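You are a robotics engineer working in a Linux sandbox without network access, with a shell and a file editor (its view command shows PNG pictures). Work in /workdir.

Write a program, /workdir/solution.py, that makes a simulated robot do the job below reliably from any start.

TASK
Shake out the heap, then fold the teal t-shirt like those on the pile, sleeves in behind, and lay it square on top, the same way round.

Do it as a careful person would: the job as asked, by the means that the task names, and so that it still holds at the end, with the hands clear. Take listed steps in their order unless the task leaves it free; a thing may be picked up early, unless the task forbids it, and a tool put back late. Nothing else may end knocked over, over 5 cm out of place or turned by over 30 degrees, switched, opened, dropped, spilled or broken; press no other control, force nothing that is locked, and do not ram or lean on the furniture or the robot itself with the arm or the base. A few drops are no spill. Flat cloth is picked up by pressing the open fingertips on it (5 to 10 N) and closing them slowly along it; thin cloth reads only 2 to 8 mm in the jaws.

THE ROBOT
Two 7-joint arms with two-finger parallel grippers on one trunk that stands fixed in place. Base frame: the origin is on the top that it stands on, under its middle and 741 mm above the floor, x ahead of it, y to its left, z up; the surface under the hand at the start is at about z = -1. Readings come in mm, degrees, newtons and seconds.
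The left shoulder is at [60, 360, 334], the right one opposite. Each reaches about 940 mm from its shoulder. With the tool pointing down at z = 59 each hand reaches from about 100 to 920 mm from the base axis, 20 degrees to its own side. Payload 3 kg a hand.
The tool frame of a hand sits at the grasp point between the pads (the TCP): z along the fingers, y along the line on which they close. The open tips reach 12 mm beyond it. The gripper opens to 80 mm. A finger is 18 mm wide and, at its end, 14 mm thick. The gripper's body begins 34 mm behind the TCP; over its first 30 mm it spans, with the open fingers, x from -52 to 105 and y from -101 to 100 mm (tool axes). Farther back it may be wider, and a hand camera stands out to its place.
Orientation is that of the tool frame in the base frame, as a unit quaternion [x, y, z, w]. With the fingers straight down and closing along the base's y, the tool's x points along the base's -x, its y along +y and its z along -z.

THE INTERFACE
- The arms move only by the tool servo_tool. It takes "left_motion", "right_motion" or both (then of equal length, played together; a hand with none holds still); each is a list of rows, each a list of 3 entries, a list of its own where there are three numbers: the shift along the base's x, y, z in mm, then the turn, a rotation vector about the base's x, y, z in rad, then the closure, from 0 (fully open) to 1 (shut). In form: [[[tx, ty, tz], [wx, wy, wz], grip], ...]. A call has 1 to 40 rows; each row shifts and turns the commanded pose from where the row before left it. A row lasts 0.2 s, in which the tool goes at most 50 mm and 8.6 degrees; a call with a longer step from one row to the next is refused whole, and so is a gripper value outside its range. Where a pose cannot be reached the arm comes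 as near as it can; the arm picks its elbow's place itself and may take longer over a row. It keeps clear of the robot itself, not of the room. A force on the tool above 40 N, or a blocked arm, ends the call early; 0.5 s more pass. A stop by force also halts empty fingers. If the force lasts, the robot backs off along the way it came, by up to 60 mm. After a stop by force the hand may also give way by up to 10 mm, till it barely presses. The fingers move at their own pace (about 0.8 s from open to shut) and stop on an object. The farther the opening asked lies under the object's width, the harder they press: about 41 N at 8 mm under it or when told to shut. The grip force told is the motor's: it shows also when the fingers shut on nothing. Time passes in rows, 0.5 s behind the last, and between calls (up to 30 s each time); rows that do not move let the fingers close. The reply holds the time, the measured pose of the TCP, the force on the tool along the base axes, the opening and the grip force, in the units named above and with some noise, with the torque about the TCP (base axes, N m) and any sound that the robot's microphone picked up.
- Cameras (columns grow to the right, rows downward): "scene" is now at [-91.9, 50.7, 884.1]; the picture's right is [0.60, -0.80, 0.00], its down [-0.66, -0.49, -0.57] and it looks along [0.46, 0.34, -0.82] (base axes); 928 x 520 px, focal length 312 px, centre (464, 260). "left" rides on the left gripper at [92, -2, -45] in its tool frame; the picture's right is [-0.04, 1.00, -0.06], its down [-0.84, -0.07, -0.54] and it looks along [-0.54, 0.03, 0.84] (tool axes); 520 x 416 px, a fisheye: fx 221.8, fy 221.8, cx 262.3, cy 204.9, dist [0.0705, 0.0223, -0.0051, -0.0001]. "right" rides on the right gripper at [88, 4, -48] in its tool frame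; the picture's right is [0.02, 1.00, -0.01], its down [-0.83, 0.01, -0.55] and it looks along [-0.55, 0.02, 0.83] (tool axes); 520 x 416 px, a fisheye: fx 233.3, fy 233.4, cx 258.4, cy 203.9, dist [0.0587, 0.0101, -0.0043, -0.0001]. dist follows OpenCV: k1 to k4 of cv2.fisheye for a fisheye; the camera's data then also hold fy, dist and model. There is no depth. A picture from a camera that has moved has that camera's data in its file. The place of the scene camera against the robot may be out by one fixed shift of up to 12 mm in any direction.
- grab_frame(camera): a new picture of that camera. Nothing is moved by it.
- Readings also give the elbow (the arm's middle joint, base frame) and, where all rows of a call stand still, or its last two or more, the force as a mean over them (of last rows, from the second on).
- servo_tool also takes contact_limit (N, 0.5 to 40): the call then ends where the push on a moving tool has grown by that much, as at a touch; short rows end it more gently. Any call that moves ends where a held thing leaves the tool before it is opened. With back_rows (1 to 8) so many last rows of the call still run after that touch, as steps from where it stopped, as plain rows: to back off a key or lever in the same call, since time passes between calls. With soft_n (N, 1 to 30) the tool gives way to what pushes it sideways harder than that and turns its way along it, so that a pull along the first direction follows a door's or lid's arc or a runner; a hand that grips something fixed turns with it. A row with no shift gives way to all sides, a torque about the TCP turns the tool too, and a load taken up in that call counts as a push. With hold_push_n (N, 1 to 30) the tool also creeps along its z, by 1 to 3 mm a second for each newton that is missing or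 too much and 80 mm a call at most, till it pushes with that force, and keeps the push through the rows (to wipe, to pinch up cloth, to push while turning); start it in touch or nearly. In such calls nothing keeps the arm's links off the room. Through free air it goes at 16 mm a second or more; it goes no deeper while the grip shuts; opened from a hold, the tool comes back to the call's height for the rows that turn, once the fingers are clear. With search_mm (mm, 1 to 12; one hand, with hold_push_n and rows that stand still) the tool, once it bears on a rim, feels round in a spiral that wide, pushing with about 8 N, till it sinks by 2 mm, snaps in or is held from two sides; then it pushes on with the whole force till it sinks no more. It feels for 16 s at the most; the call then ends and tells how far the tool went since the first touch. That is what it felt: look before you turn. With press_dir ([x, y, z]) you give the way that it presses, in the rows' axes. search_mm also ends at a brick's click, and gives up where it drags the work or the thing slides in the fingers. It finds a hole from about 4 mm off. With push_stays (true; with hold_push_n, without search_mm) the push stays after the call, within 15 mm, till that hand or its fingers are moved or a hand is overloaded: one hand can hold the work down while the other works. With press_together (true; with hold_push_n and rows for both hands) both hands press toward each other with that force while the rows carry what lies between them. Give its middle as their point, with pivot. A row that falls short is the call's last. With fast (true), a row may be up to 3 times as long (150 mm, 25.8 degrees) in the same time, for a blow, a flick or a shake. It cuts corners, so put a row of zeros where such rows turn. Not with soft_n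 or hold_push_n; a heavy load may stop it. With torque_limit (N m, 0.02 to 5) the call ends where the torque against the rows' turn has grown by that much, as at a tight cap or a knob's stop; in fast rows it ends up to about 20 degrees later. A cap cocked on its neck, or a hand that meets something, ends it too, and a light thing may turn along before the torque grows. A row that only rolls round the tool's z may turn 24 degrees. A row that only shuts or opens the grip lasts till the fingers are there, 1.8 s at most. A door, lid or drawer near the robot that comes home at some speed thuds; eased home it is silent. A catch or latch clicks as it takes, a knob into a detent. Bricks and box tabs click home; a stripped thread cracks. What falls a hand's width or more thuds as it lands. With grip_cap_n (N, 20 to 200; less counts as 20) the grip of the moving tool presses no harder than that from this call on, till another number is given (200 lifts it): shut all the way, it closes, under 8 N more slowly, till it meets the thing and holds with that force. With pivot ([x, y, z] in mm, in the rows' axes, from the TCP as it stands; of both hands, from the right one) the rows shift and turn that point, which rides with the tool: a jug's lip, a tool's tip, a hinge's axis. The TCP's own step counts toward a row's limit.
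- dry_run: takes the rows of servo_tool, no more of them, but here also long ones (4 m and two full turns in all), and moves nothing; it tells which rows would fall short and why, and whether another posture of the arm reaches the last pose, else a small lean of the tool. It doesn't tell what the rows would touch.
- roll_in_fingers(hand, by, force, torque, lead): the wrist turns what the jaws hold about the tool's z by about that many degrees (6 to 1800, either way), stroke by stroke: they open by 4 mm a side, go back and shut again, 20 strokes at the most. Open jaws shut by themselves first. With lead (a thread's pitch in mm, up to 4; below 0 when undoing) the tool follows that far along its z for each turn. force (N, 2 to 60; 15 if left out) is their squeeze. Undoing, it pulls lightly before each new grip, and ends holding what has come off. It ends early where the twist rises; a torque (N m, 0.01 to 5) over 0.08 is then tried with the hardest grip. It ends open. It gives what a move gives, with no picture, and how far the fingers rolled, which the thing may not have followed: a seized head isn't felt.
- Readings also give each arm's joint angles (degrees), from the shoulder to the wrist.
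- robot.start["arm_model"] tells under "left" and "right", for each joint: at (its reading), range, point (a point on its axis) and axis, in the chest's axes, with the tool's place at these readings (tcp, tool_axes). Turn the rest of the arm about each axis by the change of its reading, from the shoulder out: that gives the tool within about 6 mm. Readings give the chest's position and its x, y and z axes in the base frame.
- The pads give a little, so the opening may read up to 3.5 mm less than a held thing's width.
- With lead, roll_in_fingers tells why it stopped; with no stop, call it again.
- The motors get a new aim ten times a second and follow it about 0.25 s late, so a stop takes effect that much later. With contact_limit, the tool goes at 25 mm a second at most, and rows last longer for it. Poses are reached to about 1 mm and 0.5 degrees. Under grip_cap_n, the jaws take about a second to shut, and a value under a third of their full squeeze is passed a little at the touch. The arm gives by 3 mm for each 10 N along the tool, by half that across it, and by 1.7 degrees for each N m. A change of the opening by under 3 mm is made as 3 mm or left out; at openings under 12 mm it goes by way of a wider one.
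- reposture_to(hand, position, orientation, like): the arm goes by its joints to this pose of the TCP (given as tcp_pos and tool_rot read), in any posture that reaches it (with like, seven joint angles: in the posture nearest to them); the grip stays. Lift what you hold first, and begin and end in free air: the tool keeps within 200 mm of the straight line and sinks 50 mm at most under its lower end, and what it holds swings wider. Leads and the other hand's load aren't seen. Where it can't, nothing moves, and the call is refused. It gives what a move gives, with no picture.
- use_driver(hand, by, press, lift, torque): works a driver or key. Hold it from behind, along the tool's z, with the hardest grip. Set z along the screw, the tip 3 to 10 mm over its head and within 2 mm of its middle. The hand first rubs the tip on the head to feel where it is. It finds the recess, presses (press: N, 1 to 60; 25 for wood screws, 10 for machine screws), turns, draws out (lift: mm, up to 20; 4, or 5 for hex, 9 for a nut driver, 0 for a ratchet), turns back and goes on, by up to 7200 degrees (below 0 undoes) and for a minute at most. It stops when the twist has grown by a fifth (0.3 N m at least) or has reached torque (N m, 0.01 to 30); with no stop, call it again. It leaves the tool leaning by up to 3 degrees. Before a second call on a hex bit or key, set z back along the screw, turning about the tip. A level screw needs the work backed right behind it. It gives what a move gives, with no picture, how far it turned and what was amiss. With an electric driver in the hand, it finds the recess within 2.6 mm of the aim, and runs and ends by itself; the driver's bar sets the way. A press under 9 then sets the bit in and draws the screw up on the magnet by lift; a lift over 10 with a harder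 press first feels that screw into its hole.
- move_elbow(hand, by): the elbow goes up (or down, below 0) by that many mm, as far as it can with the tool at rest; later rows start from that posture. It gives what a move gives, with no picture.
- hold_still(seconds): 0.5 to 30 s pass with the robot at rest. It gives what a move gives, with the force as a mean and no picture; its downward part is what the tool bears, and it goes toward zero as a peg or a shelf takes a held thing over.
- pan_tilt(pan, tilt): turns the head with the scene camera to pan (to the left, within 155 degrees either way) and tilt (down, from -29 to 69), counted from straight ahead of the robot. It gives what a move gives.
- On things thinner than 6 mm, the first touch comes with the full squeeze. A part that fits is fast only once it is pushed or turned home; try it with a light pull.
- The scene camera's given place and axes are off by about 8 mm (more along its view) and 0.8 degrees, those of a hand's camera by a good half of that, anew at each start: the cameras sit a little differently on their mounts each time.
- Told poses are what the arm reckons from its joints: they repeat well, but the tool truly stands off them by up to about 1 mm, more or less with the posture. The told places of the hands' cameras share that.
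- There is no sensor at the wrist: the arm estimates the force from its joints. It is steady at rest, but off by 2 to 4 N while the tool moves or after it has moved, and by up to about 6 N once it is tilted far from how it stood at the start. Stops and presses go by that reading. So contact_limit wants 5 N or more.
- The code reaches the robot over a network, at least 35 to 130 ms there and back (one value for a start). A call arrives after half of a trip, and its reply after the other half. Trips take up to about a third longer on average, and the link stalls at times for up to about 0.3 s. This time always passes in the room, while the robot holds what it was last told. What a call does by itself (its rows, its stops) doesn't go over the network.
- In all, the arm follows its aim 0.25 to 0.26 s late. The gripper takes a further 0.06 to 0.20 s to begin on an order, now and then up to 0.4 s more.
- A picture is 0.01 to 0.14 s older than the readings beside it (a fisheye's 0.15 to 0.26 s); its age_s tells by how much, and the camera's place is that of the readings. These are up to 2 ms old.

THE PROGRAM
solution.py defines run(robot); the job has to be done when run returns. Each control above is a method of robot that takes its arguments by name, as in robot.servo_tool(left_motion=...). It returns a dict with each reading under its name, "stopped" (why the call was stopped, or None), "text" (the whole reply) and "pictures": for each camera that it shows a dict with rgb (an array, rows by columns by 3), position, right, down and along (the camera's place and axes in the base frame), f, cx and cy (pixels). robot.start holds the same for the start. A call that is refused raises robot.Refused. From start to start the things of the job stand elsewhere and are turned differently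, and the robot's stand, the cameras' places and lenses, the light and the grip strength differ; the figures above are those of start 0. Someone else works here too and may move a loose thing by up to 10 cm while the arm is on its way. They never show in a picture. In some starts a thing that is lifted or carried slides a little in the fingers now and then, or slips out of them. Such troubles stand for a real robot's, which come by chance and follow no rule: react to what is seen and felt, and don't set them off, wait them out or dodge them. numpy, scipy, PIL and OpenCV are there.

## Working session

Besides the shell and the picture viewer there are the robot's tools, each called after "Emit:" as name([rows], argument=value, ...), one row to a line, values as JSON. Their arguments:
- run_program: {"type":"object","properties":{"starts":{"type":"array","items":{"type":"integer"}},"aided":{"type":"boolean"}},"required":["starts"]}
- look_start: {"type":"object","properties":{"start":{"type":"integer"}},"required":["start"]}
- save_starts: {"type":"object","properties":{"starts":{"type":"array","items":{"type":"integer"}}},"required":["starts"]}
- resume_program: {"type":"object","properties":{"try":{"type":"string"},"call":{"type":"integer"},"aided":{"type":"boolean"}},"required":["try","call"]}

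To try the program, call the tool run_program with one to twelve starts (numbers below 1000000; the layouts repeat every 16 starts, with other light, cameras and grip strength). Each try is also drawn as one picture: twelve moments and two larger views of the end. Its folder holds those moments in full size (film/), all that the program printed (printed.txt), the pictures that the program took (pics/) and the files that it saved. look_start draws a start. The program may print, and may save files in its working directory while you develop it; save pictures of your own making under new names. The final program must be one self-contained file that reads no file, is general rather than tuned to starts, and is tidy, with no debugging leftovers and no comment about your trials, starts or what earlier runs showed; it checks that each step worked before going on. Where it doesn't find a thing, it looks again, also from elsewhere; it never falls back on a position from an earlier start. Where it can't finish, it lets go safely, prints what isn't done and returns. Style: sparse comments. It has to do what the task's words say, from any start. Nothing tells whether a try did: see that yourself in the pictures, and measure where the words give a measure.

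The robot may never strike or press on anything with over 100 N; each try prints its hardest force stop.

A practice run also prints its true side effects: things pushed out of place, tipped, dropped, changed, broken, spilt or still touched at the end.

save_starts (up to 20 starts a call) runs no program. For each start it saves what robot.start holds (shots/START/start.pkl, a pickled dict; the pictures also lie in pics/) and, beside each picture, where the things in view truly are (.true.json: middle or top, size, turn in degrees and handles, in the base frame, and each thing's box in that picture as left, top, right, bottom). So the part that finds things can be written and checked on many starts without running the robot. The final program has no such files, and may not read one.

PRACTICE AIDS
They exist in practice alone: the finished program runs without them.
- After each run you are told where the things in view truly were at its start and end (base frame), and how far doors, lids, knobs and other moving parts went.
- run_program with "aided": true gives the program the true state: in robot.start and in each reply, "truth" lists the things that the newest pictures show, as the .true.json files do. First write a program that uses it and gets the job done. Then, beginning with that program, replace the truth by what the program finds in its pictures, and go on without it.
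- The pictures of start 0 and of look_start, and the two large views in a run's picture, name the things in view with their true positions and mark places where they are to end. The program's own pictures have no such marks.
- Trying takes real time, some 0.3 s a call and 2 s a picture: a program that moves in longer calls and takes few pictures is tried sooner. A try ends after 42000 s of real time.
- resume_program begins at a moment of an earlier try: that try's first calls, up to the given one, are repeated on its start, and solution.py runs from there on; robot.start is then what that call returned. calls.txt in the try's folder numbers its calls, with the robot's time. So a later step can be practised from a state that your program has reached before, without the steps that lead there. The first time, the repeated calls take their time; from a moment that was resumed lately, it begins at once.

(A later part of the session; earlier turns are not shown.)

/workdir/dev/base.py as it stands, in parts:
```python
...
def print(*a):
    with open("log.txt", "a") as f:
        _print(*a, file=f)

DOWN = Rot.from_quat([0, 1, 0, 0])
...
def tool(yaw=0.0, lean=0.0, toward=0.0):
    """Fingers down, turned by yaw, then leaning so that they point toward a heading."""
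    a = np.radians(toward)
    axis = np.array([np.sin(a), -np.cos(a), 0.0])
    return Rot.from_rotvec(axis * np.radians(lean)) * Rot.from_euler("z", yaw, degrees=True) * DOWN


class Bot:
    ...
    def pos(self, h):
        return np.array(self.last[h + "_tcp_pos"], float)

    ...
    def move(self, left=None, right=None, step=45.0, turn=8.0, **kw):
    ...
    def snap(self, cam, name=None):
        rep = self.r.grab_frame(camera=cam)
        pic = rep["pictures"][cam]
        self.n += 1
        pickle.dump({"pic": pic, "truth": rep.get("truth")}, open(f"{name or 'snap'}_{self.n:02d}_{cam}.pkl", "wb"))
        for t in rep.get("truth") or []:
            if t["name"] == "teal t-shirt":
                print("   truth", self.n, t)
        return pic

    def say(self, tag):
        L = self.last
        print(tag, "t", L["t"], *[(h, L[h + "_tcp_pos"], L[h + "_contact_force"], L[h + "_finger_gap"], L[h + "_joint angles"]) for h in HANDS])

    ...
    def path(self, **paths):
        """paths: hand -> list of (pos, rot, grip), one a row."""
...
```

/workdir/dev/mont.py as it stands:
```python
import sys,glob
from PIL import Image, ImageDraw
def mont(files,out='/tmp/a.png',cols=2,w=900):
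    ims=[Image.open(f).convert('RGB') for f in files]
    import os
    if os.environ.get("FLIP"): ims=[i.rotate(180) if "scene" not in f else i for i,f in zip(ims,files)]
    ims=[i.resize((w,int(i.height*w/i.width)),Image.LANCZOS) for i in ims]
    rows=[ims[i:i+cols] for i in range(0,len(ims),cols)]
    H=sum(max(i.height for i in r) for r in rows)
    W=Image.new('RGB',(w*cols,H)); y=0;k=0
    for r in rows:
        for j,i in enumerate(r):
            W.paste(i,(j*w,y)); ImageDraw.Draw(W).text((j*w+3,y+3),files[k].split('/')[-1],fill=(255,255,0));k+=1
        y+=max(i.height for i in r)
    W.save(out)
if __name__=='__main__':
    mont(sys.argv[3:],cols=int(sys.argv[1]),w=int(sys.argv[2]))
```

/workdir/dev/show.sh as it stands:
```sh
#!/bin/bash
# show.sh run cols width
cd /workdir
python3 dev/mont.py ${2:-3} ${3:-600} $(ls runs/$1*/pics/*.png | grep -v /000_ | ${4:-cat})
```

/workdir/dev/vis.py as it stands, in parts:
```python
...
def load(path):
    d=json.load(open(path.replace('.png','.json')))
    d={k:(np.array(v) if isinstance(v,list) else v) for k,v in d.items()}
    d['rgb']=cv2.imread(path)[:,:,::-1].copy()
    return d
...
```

View /tmp/a.png

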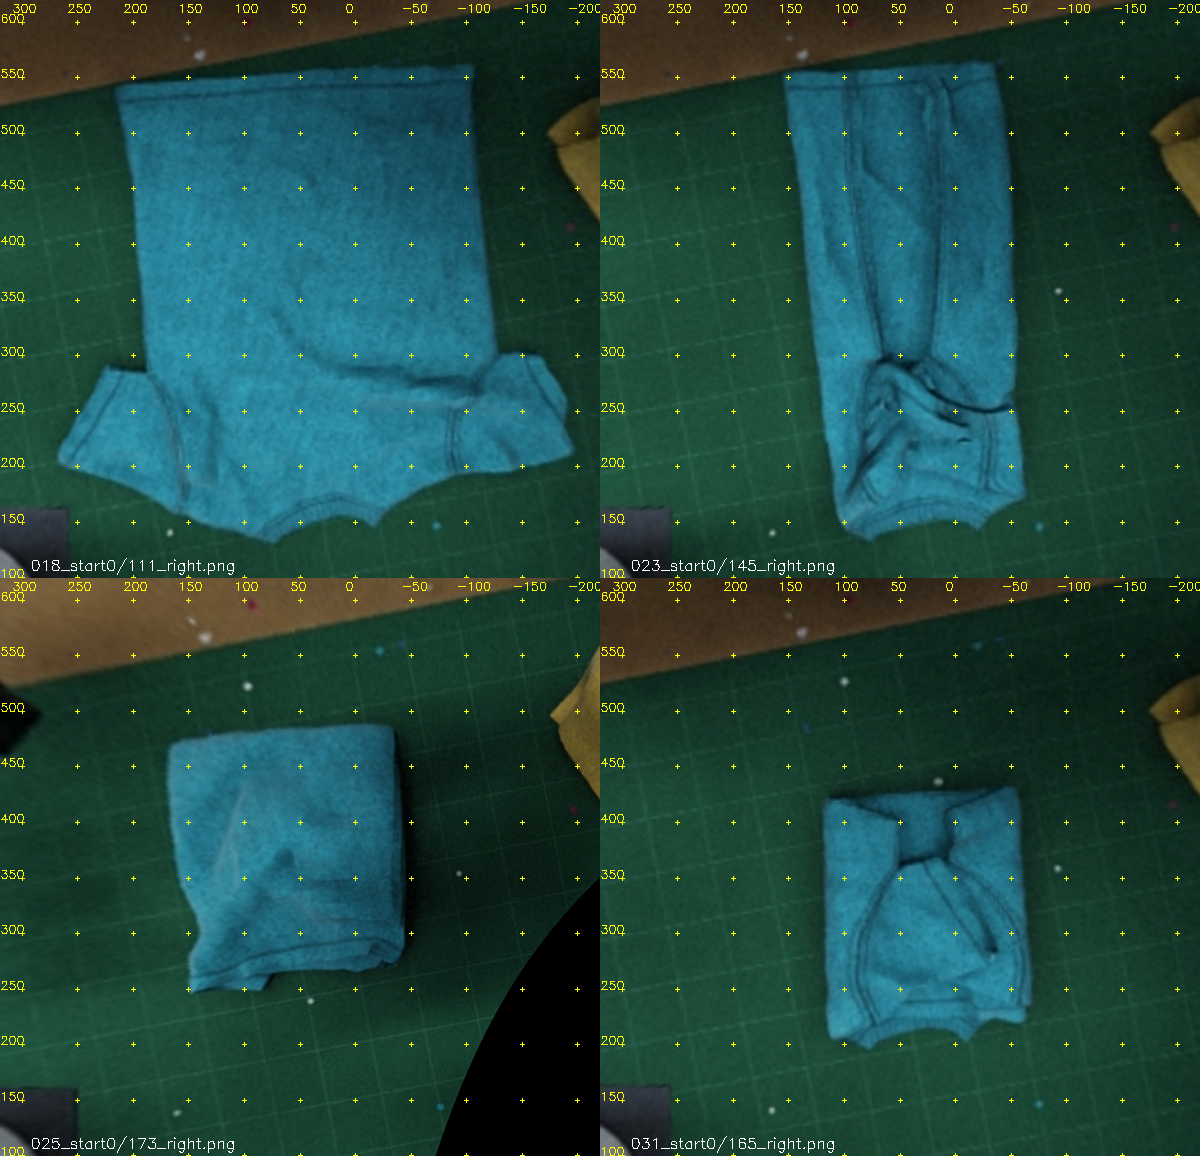

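```bash
cd /workdir; cat >> dev/base.py <<'E'


def scoop(b, h, edge, heading, yaw, z0=-1, width=60, lean=12, out=8, keep=.5, n=7, dz=1.0, side=(0, 0)):
    """Outer finger on the table just outside the edge, inner finger on the stack."""
    d = np.array([np.cos(np.radians(heading)), np.sin(np.radians(heading))])
    R = Rot.from_rotvec((tool(0, *side) * DOWN.inv()).as_rotvec()) * tool(yaw, lean, heading)
    c, s = np.cos(np.radians(lean)), np.sin(np.radians(lean))
    def pose(w):
        k = (width - w) / 2 * c * keep
        return [*(np.array(edge) + d * (width / 2 * c - out - 12 * s + k)), z0 + dz + 12 * c + (w / 2 + 12) * s]
    g0 = 1 - width / 80
    p = np.array(pose(width))
    b.move(**{h: (p + [0, 0, 60], R, g0)})
    b.move(**{h: (p + [0, 0, 14], R, g0)}, step=25)
    b.move(**{h: (p, R, g0)}, step=5)
    b.say("low")
    b.snap(h)
    b.path(**{h: [(pose(max(w, 8)), R, float(1 - w / 80)) for w in [*np.linspace(width, 0, n + 1)[1:], 0]]})
    b.say("pinch")
    b.snap(h)
    return R


def sideview(b, robot, y=-290, x=420):
    b.last = robot.reposture_to(hand="right", position=[x, y, 190], orientation=tool(90, 38, 90).as_quat().tolist(), like=[75.9, -28.4, -61.6, 167.9, 37.0, 19.5, -109.2])
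E
cat > dev/e31.py <<'E'

def run(robot):
    b = Bot(robot)
    sideview(b, robot)
    b.last = robot.reposture_to(hand="left", position=[300, 48, 160], orientation=tool(-87, 12, 3).as_quat().tolist(), like=[50, 0, 0, 150, 0, 30, -40])
    scoop(b, "left", (272, 50), 3, -87)
    b.snap("right")
    p = b.pos("left")
    b.path(left=[(p + [x, 0, z], None, None) for x, z in ((2, 30), (12, 65), (30, 100), (55, 135), (90, 165))])
    b.move(left=([420, 50, 270], tool(-87)), step=25)
    b.say("up")
    b.snap("right")
    b.move(left=([420, 50, 270], tool(-20)))
    b.snap("right")
    b.move(left=([420, 50, 270], tool(-150)))
    b.snap("right")
    b.move(left=([420, 50, 270], tool(-80)))
E
cat dev/base.py dev/e31.py > solution.py
```

```text
(no output)
```

Emit:
resume_program(try="025_start0", call=132, aided=true)

```text
start 0: the program ran to its end; ended at 245 s after 17 calls; force stops 1, the hardest at 50 N; side effects: class tee is still touched; picture: runs/037_start0/film.png
truly, at the start (base frame, mm): teal t-shirt middle [365.0, 460.0, 31.0], its own corners (two of the hem, then the upper outer ends) [[289.0, 437.0, 0.0], [357.0, 462.0, 0.0], [436.0, 376.0, 0.0], [294.0, 522.0, 0.0]], the middle of its top edge [451.0, 458.0, 4.0], 21% lying open; centre cap middle [239.0, 645.0, 18.0], turned 101.0 degrees; clock movement middle [296.0, 733.0, 31.0], turned -79.0 degrees; hour hand middle [192.0, 622.0, 16.0], turned -169.0 degrees; hour marker middle [158.0, 558.0, 15.0], turned 101.0 degrees; dial nut middle [227.0, 704.0, 16.0], turned 101.0 degrees; quarter marker middle [150.0, 598.0, 15.0], turned 101.0 degrees; clock parts board middle [214.0, 671.0, 8.0], turned -79.0 degrees; yellow towel middle [488.0, -278.0, 23.0], its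 own corners [[384.0, -259.0, 21.0], [464.0, -347.0, 0.0], [582.0, -244.0, 0.0], [415.0, -225.0, 0.0]], 19% lying open; hour marker middle [143.0, 637.0, 15.0], turned 101.0 degrees; hour marker middle [117.0, 550.0, 15.0], turned 101.0 degrees
truly, at the end (base frame, mm): teal t-shirt middle [395.0, 49.0, 69.0], its own corners (two of the hem, then the upper outer ends) [[398.0, 47.0, 165.0], [370.0, 50.0, 136.0], [355.0, 91.0, 12.0], [364.0, 6.0, 10.0]], the middle of its top edge [290.0, 50.0, 1.0], 20% lying open; yellow towel middle [488.0, -278.0, 23.0], its own corners [[384.0, -259.0, 21.0], [464.0, -347.0, 0.0], [582.0, -244.0, 0.0], [415.0, -225.0, 0.0]], 19% lying open
```

```bash
cd /workdir; cut -c1-330 runs/037*/log.txt; dev/show.sh 037 3 520
```

```text
low t 230.0 ('left', [290.7, 51.1, 20.3], [-0.9, -1.3, 0.3], 60.3, [32.4, 21.8, 12.2, 148.8, -84.0, 13.1, 39.3]) ('right', [420.1, -290.2, 190.2], [0.4, 1.7, 0.8], 36.4, [59.1, -29.5, -65.4, 161.8, 19.6, 35.1, -109.1])
   truth 1 {'name': 'teal t-shirt', 'centre': [375.0, 48.0, 12.0], 'corners': [[274.0, -37.0, 10.0], [477.0, -38.0, 13.0], [461.0, 137.0, 12.0], [251.0, 121.0, 12.0]], 'top_z': 36.0, 'own_corners': [[249.0, 89.0, 1.0], [269.0, 16.0, 2.0], [354.0, 91.0, 11.0], [364.0, 6.0, 9.0]], 'lies_open': 0.26, 'neck': [277.0, 48.0, 1.0]}
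pinch t 232.8 ('left', [303.4, 51.8, 15.6], [-0.8, -1.6, 0.9], 3.1, [31.6, 23.2, 11.6, 147.4, -83.4, 13.1, 37.3]) ('right', [420.1, -290.2, 190.2], [0.4, 1.9, 0.6], 36.4, [59.1, -29.5, -65.4, 161.8, 19.6, 35.1, -109.1])
   truth 2 {'name': 'teal t-shirt', 'centre': [377.0, 48.0, 12.0], 'corners': [[274.0, -33.0, 7.0], [477.0, -38.0, 12.0], [462.0, 138.0, 11.0], [253.0, 114.0, 7.0]], 'top_z': 37.0, 'own_corners': [[255.0, 81.0, 1.0], [276.0, 22.0, 3.0], [355.0, 91.0, 11.0], [365.0, 7.0, 10.0]], 'lies_open': 0.26, 'neck': [296.0, 50.0, 0.0]}
   truth 3 {'name': 'teal t-shirt', 'centre': [377.0, 48.0, 12.0], 'corners': [[274.0, -33.0, 7.0], [477.0, -38.0, 12.0], [462.0, 138.0, 11.0], [253.0, 114.0, 7.0]], 'top_z': 37.0, 'own_corners': [[255.0, 81.0, 1.0], [276.0, 22.0, 3.0], [355.0, 91.0, 11.0], [365.0, 7.0, 10.0]], 'lies_open': 0.26, 'neck': [296.0, 50.0, 0.0]}
up t 236.1 ('left', [419.1, 49.6, 269.4], [1.0, -1.6, -1.7], 2.9, [21.0, -8.5, 19.7, 137.8, 3.5, 50.0, -48.9]) ('right', [420.1, -290.2, 190.2], [0.9, 1.7, 0.9], 36.4, [59.1, -29.5, -65.4, 161.8, 19.6, 35.1, -109.1])
   truth 4 {'name': 'teal t-shirt', 'centre': [394.0, 49.0, 69.0], 'corners': [[302.0, -42.0, 7.0], [447.0, -35.0, 35.0], [446.0, 128.0, 55.0], [276.0, 117.0, 1.0]], 'top_z': 278.0, 'own_corners': [[380.0, 13.0, 192.0], [366.0, 58.0, 137.0], [355.0, 91.0, 12.0], [364.0, 6.0, 10.0]], 'lies_open': 0.2, 'neck': [290.0, 50.0, 1.0]}
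   truth 5 {'name': 'teal t-shirt', 'centre': [395.0, 48.0, 70.0], 'corners': [[302.0, -42.0, 7.0], [447.0, -33.0, 41.0], [432.0, 131.0, 48.0], [276.0, 117.0, 1.0]], 'top_z': 279.0, 'own_corners': [[403.0, -2.0, 177.0], [373.0, 25.0, 146.0], [355.0, 91.0, 12.0], [364.0, 6.0, 10.0]], 'lies_open': 0.2, 'neck': [290.0, 50.0, 1.0]}
   truth 6 {'name': 'teal t-shirt', 'centre': [394.0, 51.0, 70.0], 'corners': [[302.0, -42.0, 7.0], [443.0, -35.0, 27.0], [451.0, 119.0, 79.0], [276.0, 117.0, 1.0]], 'top_z': 279.0, 'own_corners': [[389.0, 65.0, 171.0], [385.0, 78.0, 133.0], [355.0, 91.0, 12.0], [364.0, 6.0, 10.0]], 'lies_open': 0.2, 'neck': [290.0, 50.0, 1.0]}
```

View /tmp/a.png

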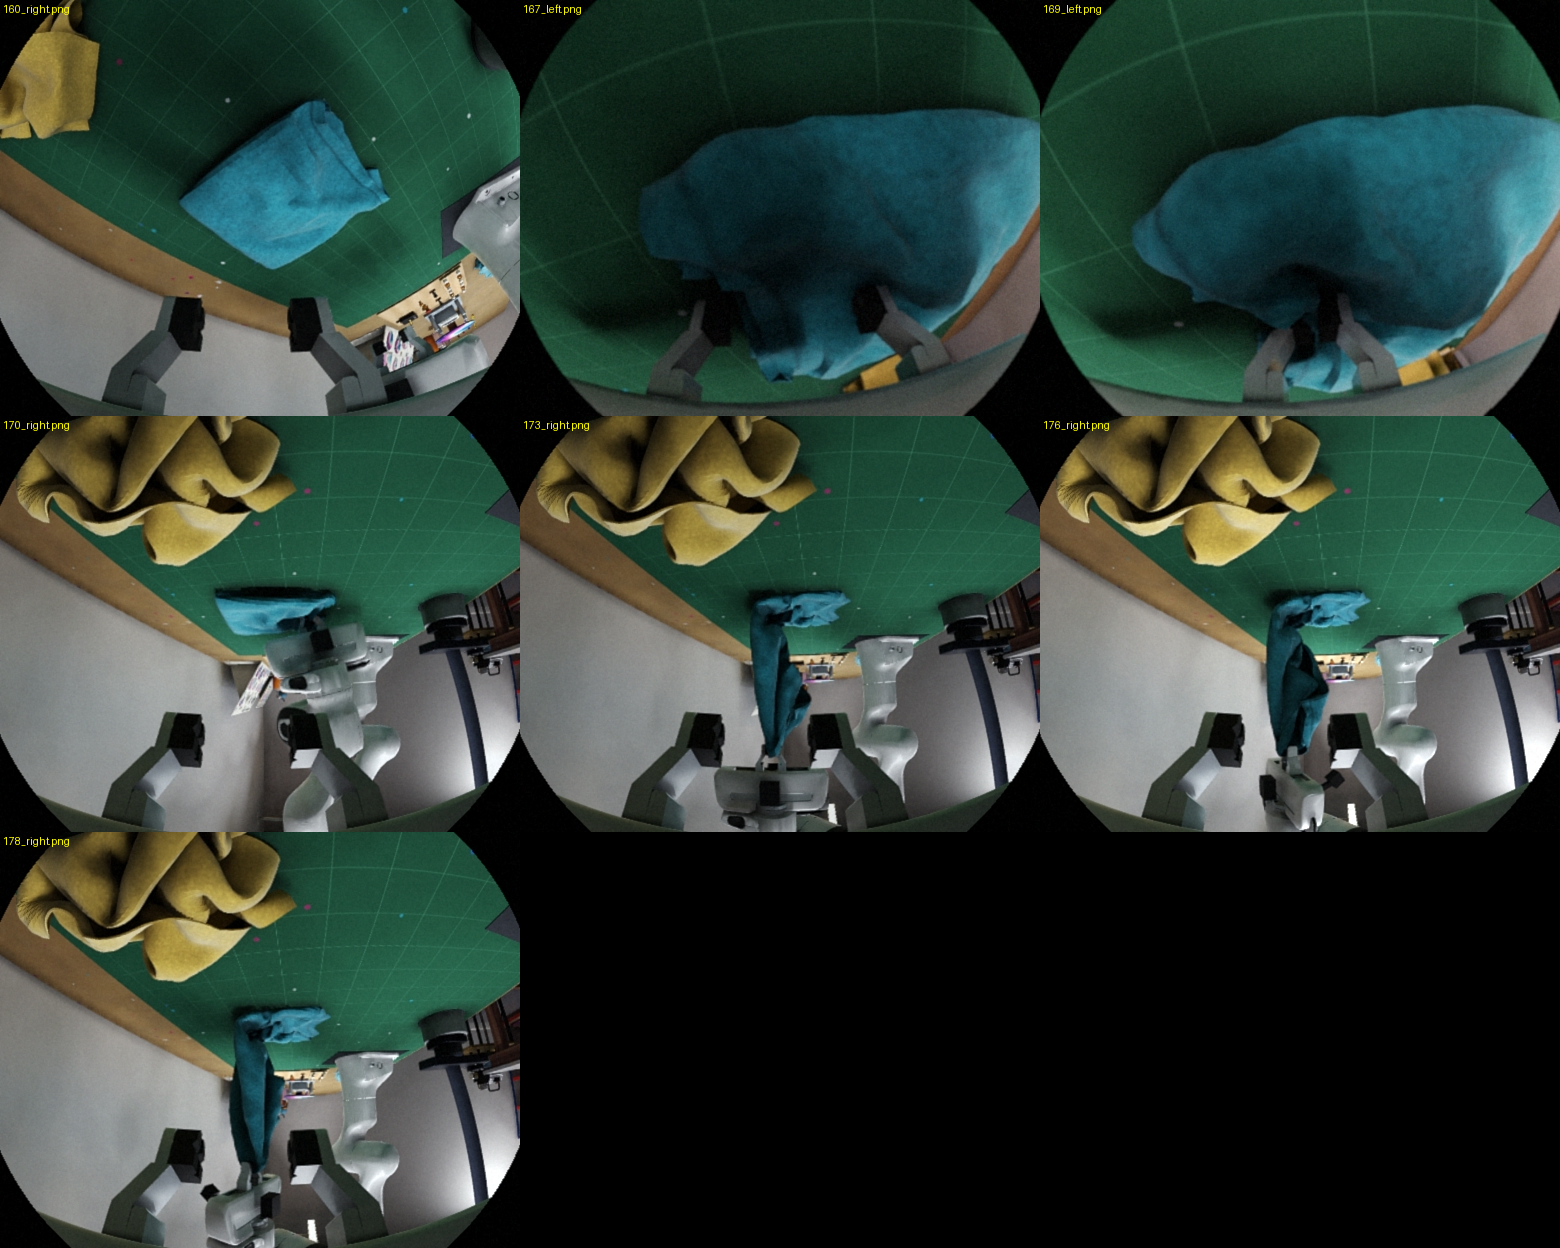

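```bash
cd /workdir; cat dev/e22.py; grep -v truth runs/028*/log.txt | cut -c1-130;  grep truth runs/028*/log.txt | cut -c40-400; python3 dev/mont.py 4 420 $(ls runs/026*/pics/*.png | grep -v /000_ | tail -n 3) $(ls runs/027*/pics/*.png | grep -v /000_ | tail -n 5) $(ls runs/028*/pics/*.png | grep -v /000_ | tail -n 4) $(ls runs/033*/pics/*.png | grep -v /000_ | tail -n 3) $(ls runs/034*/pics/*.png | tail -n 1)
```

```text
def run(robot):
    import time
    t0 = time.time()
    b = Bot(robot)
    RL = tool(-176, 8, 274)
    b.last = robot.reposture_to(hand="right", position=[380, -190, 170], orientation=tool(90, 38, 90).as_quat().tolist(), like=[75.9, -28.4, -61.6, 167.9, 37.0, 19.5, -109.2])
    b.last = robot.reposture_to(hand="left", position=[360, 110, 160], orientation=RL.as_quat().tolist(), like=[40, 0, 0, 150, 0, 30, -137])
    w = 66
    g0 = 1 - w / 80
    b.move(left=([358, 106, 70], RL, g0))
    b.move(left=([358, 106, 34], RL, g0), step=20)
    b.snap("left")
    b.move(left=([358, 106, 12], RL, g0), step=3, contact_limit=6)
    b.say("low")
    b.snap("left")
    b.play({"left": [[[0, 0, .5], [0, 0, 0], float(g)] for g in np.linspace(g0, 1, 9)[1:]] + [[[0, 0, 0], [0, 0, 0], 1]]})
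    b.say("pinch")
    b.snap("left")
    b.path(left=[([358 + (106 - y) * .07, y, z], None, None) for y, z in ((104, 50), (92, 85), (70, 120), (45, 145))])
    b.move(left=([362, 40, 250], tool(-176)), step=25)
    b.say("up")
    b.snap("right")
    b.snap("left")
    b.move(left=([400, 40, 250], tool(-86)))
    b.say("up")
    b.snap("right")
    print(time.time() - t0)
  stopped: stopped in row 8 (left hand): the force on the tool changed by as much as was asked; the commanded pose now lies on the
low t 234.1 ('left', [358.1, 105.5, 18.1], [0.6, -1.0, 2.0], 66.2, [37.5, 22.3, 11.1, 151.2, 60.1, 1.0, -188.3]) ('right', [380.5,
pinch t 238.2 ('left', [358.4, 105.7, 22.5], [2.2, -2.6, 2.2], 8.8, [38.8, 21.3, 9.7, 151.8, 58.5, 1.8, -186.6]) ('right', [380.5,
up t 241.4 ('left', [362.8, 40.1, 250.0], [1.6, -1.9, -2.0], 8.6, [55.5, -11.8, -9.0, 144.9, -2.2, 47.0, -127.7]) ('right', [380.5
up t 244.7 ('left', [399.3, 39.7, 249.3], [0.7, -0.6, -1.3], 8.3, [45.2, -7.2, -1.8, 140.2, -0.8, 47.3, -42.1]) ('right', [380.5, 
158.27749037742615
ntre': [375.0, 48.0, 11.0], 'corners': [[274.0, -38.0, 9.0], [477.0, -38.0, 14.0], [461.0, 138.0, 12.0], [252.0, 121.0, 12.0]], 'top_z': 35.0, 'own_corners': [[249.0, 89.0, 1.0], [269.0, 16.0, 2.0], [354.0, 91.0, 10.0], [364.0, 6.0, 9.0]], 'lies_open': 0.26, 'neck': [277.0, 48.0, 1.0]}
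ntre': [375.0, 48.0, 11.0], 'corners': [[274.0, -38.0, 9.0], [476.0, -37.0, 17.0], [461.0, 138.0, 12.0], [253.0, 120.0, 14.0]], 'top_z': 32.0, 'own_corners': [[249.0, 90.0, 1.0], [269.0, 16.0, 2.0], [355.0, 91.0, 7.0], [364.0, 6.0, 8.0]], 'lies_open': 0.26, 'neck': [277.0, 48.0, 1.0]}
ntre': [374.0, 56.0, 13.0], 'corners': [[274.0, -30.0, 10.0], [466.0, -25.0, 31.0], [452.0, 145.0, 13.0], [262.0, 134.0, 21.0]], 'top_z': 46.0, 'own_corners': [[253.0, 101.0, 1.0], [269.0, 21.0, 2.0], [355.0, 102.0, 5.0], [364.0, 15.0, 8.0]], 'lies_open': 0.23, 'neck': [278.0, 56.0, 1.0]}
ntre': [373.0, 38.0, 177.0], 'corners': [[267.0, 58.0, 233.0], [276.0, 11.0, 203.0], [458.0, 7.0, 104.0], [431.0, 104.0, 240.0]], 'top_z': 274.0, 'own_corners': [[286.0, 42.0, 194.0], [296.0, 19.0, 29.0], [358.0, 39.0, 231.0], [358.0, 20.0, 145.0]], 'lies_open': 0.11, 'neck': [281.0, 29.0, 173.0]}
ntre': [372.0, 39.0, 177.0], 'corners': [[268.0, 59.0, 233.0], [276.0, 9.0, 204.0], [457.0, 9.0, 103.0], [430.0, 105.0, 240.0]], 'top_z': 273.0, 'own_corners': [[287.0, 42.0, 193.0], [294.0, 20.0, 30.0], [358.0, 39.0, 230.0], [357.0, 21.0, 145.0]], 'lies_open': 0.11, 'neck': [281.0, 29.0, 172.0]}
ntre': [401.0, 49.0, 174.0], 'corners': [[336.0, 106.0, 237.0], [377.0, -53.0, 224.0], [427.0, -47.0, 198.0], [435.0, 131.0, 101.0]], 'top_z': 273.0, 'own_corners': [[395.0, -31.0, 187.0], [418.0, -27.0, 27.0], [401.0, 33.0, 227.0], [420.0, 34.0, 143.0]], 'lies_open': 0.11, 'neck': [408.0, -41.0, 166.0]}
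```

View /tmp/a.png

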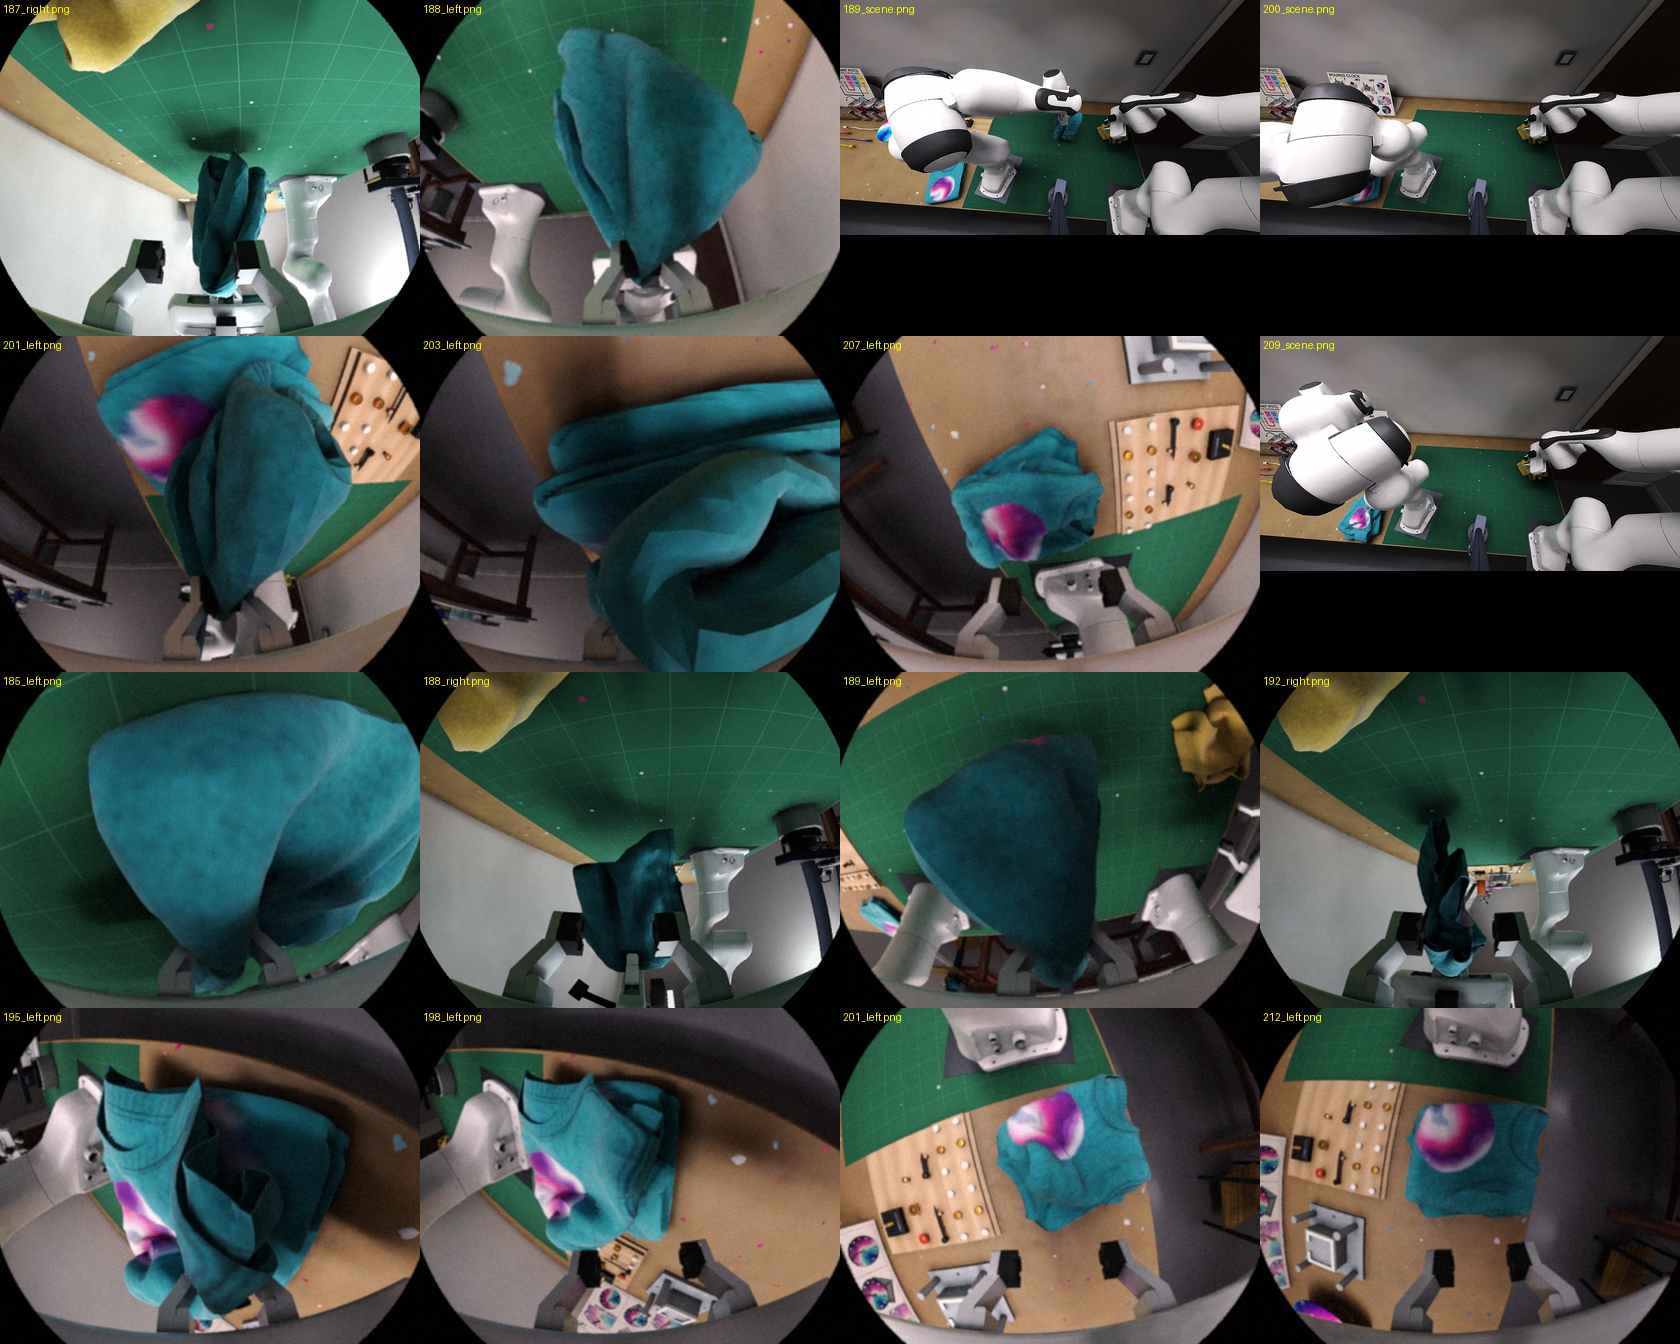

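```bash
cd /workdir; grep truth runs/034*/log.txt | tail -n 1 | cut -c40-400; python3 - <<'E'
import re
s=open('dev/base.py').read()
s=s.replace('''print("   truth", self.n, t)''','''print("   truth", self.n, fmt(t))''')
s+='''

FRAME = [np.zeros(2), 0.0]
def fmt(t):
    c, a = FRAME[0], np.radians(FRAME[1])
    M = np.array([[np.cos(a), np.sin(a)], [-np.sin(a), np.cos(a)]])
    f = lambda p: "(%d,%d,%d)" % (*(M @ (np.array(p[:2]) - c)), p[2])
    return "corners " + "".join(map(f, t["corners"])) + " own " + "".join(map(f, t["own_corners"])) + " neck " + f(t["neck"]) + " top %d open %.2f" % (t["top_z"], t["lies_open"])
'''
open('dev/base.py','w').write(s)
E
cat > dev/e32.py <<'E'

def run(robot):
    b = Bot(robot)
    a = np.radians(25.6)
    f, e = np.array([np.cos(a), np.sin(a)]), np.array([-np.sin(a), np.cos(a)])
    C = np.array([-87, 622.])
    FRAME[:] = C, 25.6
    R = tool(115.6, 20, 295.6)
    def go(*pts):
        b.path(left=[([*(C + t * f + s * e), 36 + z], R, None) for t, s, z in pts])
        b.say("go")
    def look():
        b.move(left=([-100, 690, 240], tool(115, 30, 295)))
        b.snap("left")
    b.snap("left")
    b.move(left=(None, None, 0))
    for z in (38, 30):
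        go((0, 25, 90), (0, 25, 50), (0, 25, z))
        b.snap("left")
        go(*[(0, 25 + k, z) for k in range(15, 76, 15)])
        b.snap("left")
        go((0, 110, 60), (0, 110, 100))
        look()
E
cat dev/base.py dev/e32.py > solution.py
```

```text
ntre': [-85.0, 625.0, 52.0], 'corners': [[-196.0, 680.0, 46.0], [-173.0, 510.0, 47.0], [25.0, 583.0, 60.0], [-4.0, 716.0, 63.0]], 'top_z': 79.0, 'own_corners': [[-155.0, 521.0, 46.0], [-179.0, 651.0, 48.0], [-109.0, 674.0, 48.0], [-155.0, 694.0, 41.0]], 'lies_open': 0.24, 'neck': [-168.0, 555.0, 42.0]}
```

Emit:
resume_program(try="034_start0", call=163, aided=true)

```text
start 0: the program ran to its end; ended at 266 s after 16 calls; force stops 0; side effects: none; picture: runs/038_start0/film.png
truly, at the start (base frame, mm): teal t-shirt middle [365.0, 460.0, 31.0], its own corners (two of the hem, then the upper outer ends) [[289.0, 437.0, 0.0], [357.0, 462.0, 0.0], [436.0, 376.0, 0.0], [294.0, 522.0, 0.0]], the middle of its top edge [451.0, 458.0, 4.0], 21% lying open; centre cap middle [239.0, 645.0, 18.0], turned 101.0 degrees; clock movement middle [296.0, 733.0, 31.0], turned -79.0 degrees; hour hand middle [192.0, 622.0, 16.0], turned -169.0 degrees; hour marker middle [158.0, 558.0, 15.0], turned 101.0 degrees; dial nut middle [227.0, 704.0, 16.0], turned 101.0 degrees; quarter marker middle [150.0, 598.0, 15.0], turned 101.0 degrees; clock parts board middle [214.0, 671.0, 8.0], turned -79.0 degrees; yellow towel middle [488.0, -278.0, 23.0], its own corners [[384.0, -259.0, 21.0], [464.0, -347.0, 0.0], [582.0, -244.0, 0.0], [415.0, -225.0, 0.0]], 19% lying open; hour marker middle [143.0, 637.0, 15.0], turned 101.0 degrees; hour marker middle [117.0, 550.0, 15.0], turned 101.0 degrees
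truly, at the end (base frame, mm): teal t-shirt middle [-104.0, 669.0, 43.0], its own corners (two of the hem, then the upper outer ends) [[-177.0, 571.0, 46.0], [-201.0, 692.0, 16.0], [-119.0, 685.0, 42.0], [-157.0, 697.0, 30.0]], the middle of its top edge [-197.0, 621.0, 36.0], 25% lying open; yellow towel middle [488.0, -278.0, 23.0], its own corners [[384.0, -259.0, 21.0], [464.0, -347.0, 0.0], [582.0, -244.0, 0.0], [415.0, -225.0, 0.0]], 19% lying open; folded teal t-shirt middle [-76.0, 629.0, 28.0]; folded teal t-shirt middle [-73.0, 637.0, 8.0]; quarter marker middle [86.0, 708.0, 15.0], turned 101.0 degrees; hour marker middle [79.0, 747.0, 15.0], turned 101.0 degrees; hour marker middle [94.0, 668.0, 15.0], turned 101.0 degrees; hour marker middle [101.0, 629.0, 15.0], turned 101.0 degrees; quarter marker middle [128.0, 715.0, 15.0], turned 101.0 degrees; hour marker middle [120.0, 755.0, 15.0], turned 101.0 degrees; quarter marker middle [109.0, 590.0, 15.0], turned 101.0 degrees; hour marker middle [135.0, 676.0, 15.0], turned 101.0 degrees; hour marker middle [143.0, 637.0, 15.0], turned 101.0 degrees; hour marker middle [117.0, 550.0, 15.0], turned 101.0 degrees; quarter marker middle [150.0, 598.0, 15.0], turned 101.0 degrees; minute hand middle [171.0, 733.0, 16.0], turned -169.0 degrees
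```

```bash
cd /workdir; cut -c1-200 runs/038*/log.txt | sed "s/('right.*//"; dev/show.sh 038 4 420 "tail -n 7"
```

```text
   truth 1 corners (-73,99,46)(-125,-63,47)(84,-83,60)(115,48,63) own (-104,-61,46)(-70,65,48)(2,56,48)(-30,94,41) neck (-101,-25,42) top 79 open 0.24
go t 254.7 ('left', [-98.1, 645.0, 73.9], [0.4, -1.5, 0.1], 79.9, [-114.0, 6.5, -4.5, 155.6, -0.8, 38.0, -2.2]) 
   truth 2 corners (-73,99,47)(-125,-63,47)(84,-83,60)(115,48,63) own (-104,-61,46)(-70,65,48)(2,56,48)(-30,94,41) neck (-101,-25,42) top 78 open 0.24
go t 256.5 ('left', [-129.9, 711.8, 73.6], [0.6, -2.7, -1.0], 79.9, [-117.7, 14.8, -0.4, 141.8, -1.1, 43.5, -1.5]) 
   truth 3 corners (-74,107,32)(-114,-67,46)(89,-74,44)(119,64,58) own (-102,-48,43)(-70,84,47)(2,59,48)(-29,95,37) neck (-98,-3,39) top 73 open 0.25
go t 258.4 ('left', [-134.8, 721.1, 136.2], [1.4, -1.2, 0.0], 79.9, [-116.7, 6.7, -1.4, 140.4, -0.8, 52.5, -2.0]) 
   truth 4 corners (-75,106,33)(-114,-67,46)(89,-74,43)(119,64,58) own (-102,-48,43)(-70,83,47)(2,59,48)(-30,95,37) neck (-98,-3,39) top 73 open 0.25
go t 261.5 ('left', [-97.2, 644.6, 65.8], [-0.3, -1.3, 1.1], 79.9, [-120.3, 8.2, 1.5, 155.2, -1.8, 37.2, -1.4]) 
   truth 5 corners (-75,106,34)(-113,-66,47)(90,-73,44)(118,62,60) own (-102,-48,43)(-70,83,47)(1,59,48)(-30,95,37) neck (-98,-3,39) top 72 open 0.25
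go t 263.3 ('left', [-130.6, 712.2, 65.8], [0.5, -1.6, -0.6], 79.9, [-118.6, 16.2, 0.5, 141.6, -2.0, 42.3, -1.2]) 
   truth 6 corners (-73,144,9)(-103,-40,46)(88,-49,49)(119,120,39) own (-102,-6,46)(-72,112,16)(-1,71,41)(-30,97,31) neck (-99,46,36) top 70 open 0.25
go t 264.4 ('left', [-134.0, 721.1, 136.2], [0.8, 0.3, -1.9], 79.9, [-117.7, 6.7, -0.4, 140.4, -0.5, 52.7, -2.0]) 
   truth 7 corners (-73,143,10)(-108,-34,53)(88,-49,49)(120,118,39) own (-103,-7,46)(-72,112,16)(-1,70,42)(-30,97,30) neck (-99,46,36) top 70 open 0.25
```

View /tmp/a.png

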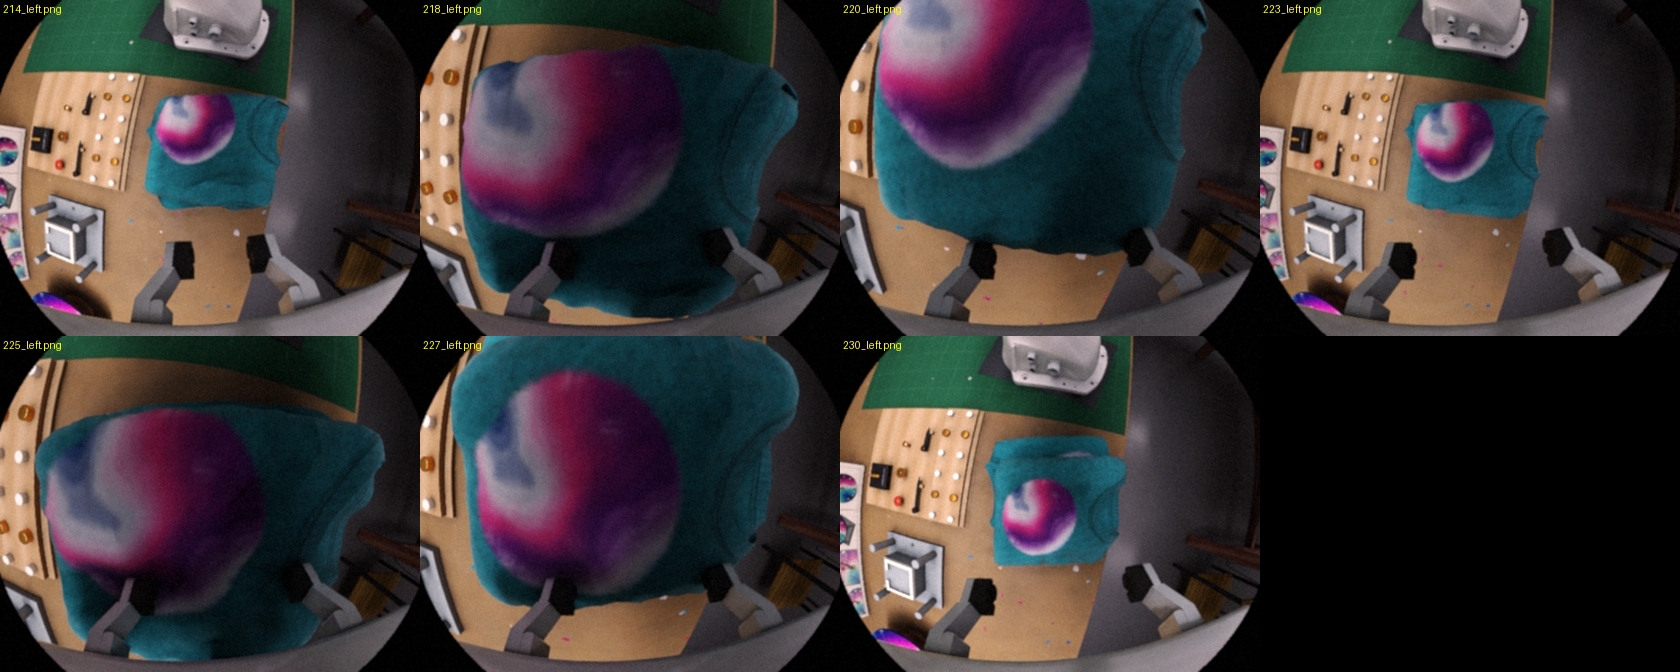

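```bash
cd /workdir; cat > dev/kin.py <<'E'
import numpy as np, pickle
from scipy.spatial.transform import Rotation as Rot
DOWN = Rot.from_quat([0, 1, 0, 0])
def tool(yaw=0.0, lean=0.0, toward=0.0):
    a = np.radians(toward)
    return Rot.from_rotvec(np.array([np.sin(a), -np.cos(a), 0.0]) * np.radians(lean)) * Rot.from_euler("z", yaw, degrees=True) * DOWN
class Arm:
    def __init__(self, start, h):
        m = start["arm_model"][h]
        self.m = m
        print(m)
s = pickle.load(open('/workdir/shots/0/start.pkl','rb'))
if __name__=="__main__":
    print(s.keys()); Arm(s,'left')
E
python3 dev/kin.py; python3 - <<'E'
import json,glob,numpy as np
for s in range(16):
    seen={}
    for f in glob.glob(f'/workdir/shots/{s}/pics/*.true.json'):
        for t in json.load(open(f))['things']:
            if 'folded' in t['name'] or 'board' in t['name']: seen[(t['name'],t['centre'][2])]={k:t[k] for k in t if k in('centre','yaw','size')}
    print(s,[(k[0][:6],v) for k,v in seen.items()])
E
```

```text
dict_keys(['stopped', 'text', 't', 'left_tcp_pos', 'left_tool_rot', 'left_contact_force', 'left_moment', 'left_finger_gap', 'left_grip_force', 'left_joint angles', 'left_elbow', 'right_tcp_pos', 'right_tool_rot', 'right_contact_force', 'right_moment', 'right_finger_gap', 'right_grip_force', 'right_joint angles', 'right_elbow', 'chest position', 'chest axes', 'head pan, tilt', 'pictures', 'arm_model'])
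{'at': [-21.74, -24.61, -0.04, 144.5, -0.06, 60.12, -21.78], 'range': [[-164.0, 164.0], [-99.0, 99.0], [-164.0, 164.0], [6.0, 174.0], [-164.0, 164.0], [-33.0, 179.0], [-209.0, 119.0]], 'point': [[60.0, 360.0, 0.0], [60.0, 360.0, 0.0], [-62.2, 311.3, 287.3], [7.4, 339.1, 321.7], [354.8, 477.8, 201.9], [354.8, 477.8, 201.9], [436.5, 510.5, 94.9]], 'axis': [[0.0, 0.0, -1.0], [-0.3704, 0.9289, 0.0], [0.3868, 0.1542, -0.9092], [-0.3709, 0.9287, -0.0003], [-0.8052, -0.3215, 0.4983], [-0.3705, 0.9288, 0.0006], [0.0003, -0.0005, 1.0]], 'slides': [False, False, False, False, False, False, False], 'tcp': [436.5, 510.5, -5.1], 'tool_axes': [[-1.0, 0.0006, 0.0003], [0.0006, 1.0, 0.0005], [-0.0003, 0.0005, -1.0]]}
0 [('clock ', {'centre': [214.0, 671.0, 8.0], 'size': [230.0, 280.0, 18.0], 'yaw': -79.0})]
1 []
2 [('clock ', {'centre': [268.0, 662.0, 7.0], 'size': [230.0, 280.0, 18.0], 'yaw': -90.0})]
3 [('clock ', {'centre': [421.0, 684.0, 4.0], 'size': [230.0, 280.0, 18.0], 'yaw': -88.0})]
4 [('clock ', {'centre': [445.0, 550.0, 1.0], 'size': [230.0, 280.0, 18.0], 'yaw': -98.0})]
5 [('clock ', {'centre': [434.0, 540.0, 2.0], 'size': [230.0, 280.0, 18.0], 'yaw': -97.0}), ('folded', {'centre': [145.0, 555.0, 23.0]})]
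6 [('clock ', {'centre': [400.0, 546.0, 3.0], 'size': [230.0, 280.0, 18.0], 'yaw': -94.0})]
7 [('clock ', {'centre': [277.0, 744.0, 5.0], 'size': [230.0, 280.0, 18.0], 'yaw': -84.0})]
8 [('clock ', {'centre': [349.0, 584.0, 0.0], 'size': [230.0, 280.0, 18.0], 'yaw': -99.0})]
9 [('clock ', {'centre': [368.0, 526.0, 9.0], 'size': [230.0, 280.0, 18.0], 'yaw': -98.0})]
10 [('clock ', {'centre': [190.0, 655.0, -1.0], 'size': [230.0, 280.0, 18.0], 'yaw': -81.0})]
11 [('clock ', {'centre': [158.0, 689.0, 0.0], 'size': [230.0, 280.0, 18.0], 'yaw': -77.0})]
12 [('clock ', {'centre': [271.0, 655.0, 7.0], 'size': [230.0, 280.0, 18.0], 'yaw': -86.0})]
13 [('clock ', {'centre': [349.0, 642.0, 5.0], 'size': [230.0, 280.0, 18.0], 'yaw': -97.0})]
14 [('clock ', {'centre': [213.0, 654.0, -1.0], 'size': [230.0, 280.0, 18.0], 'yaw': -82.0})]
15 [('clock ', {'centre': [347.0, 482.0, 7.0], 'size': [230.0, 280.0, 18.0], 'yaw': -98.0})]
```

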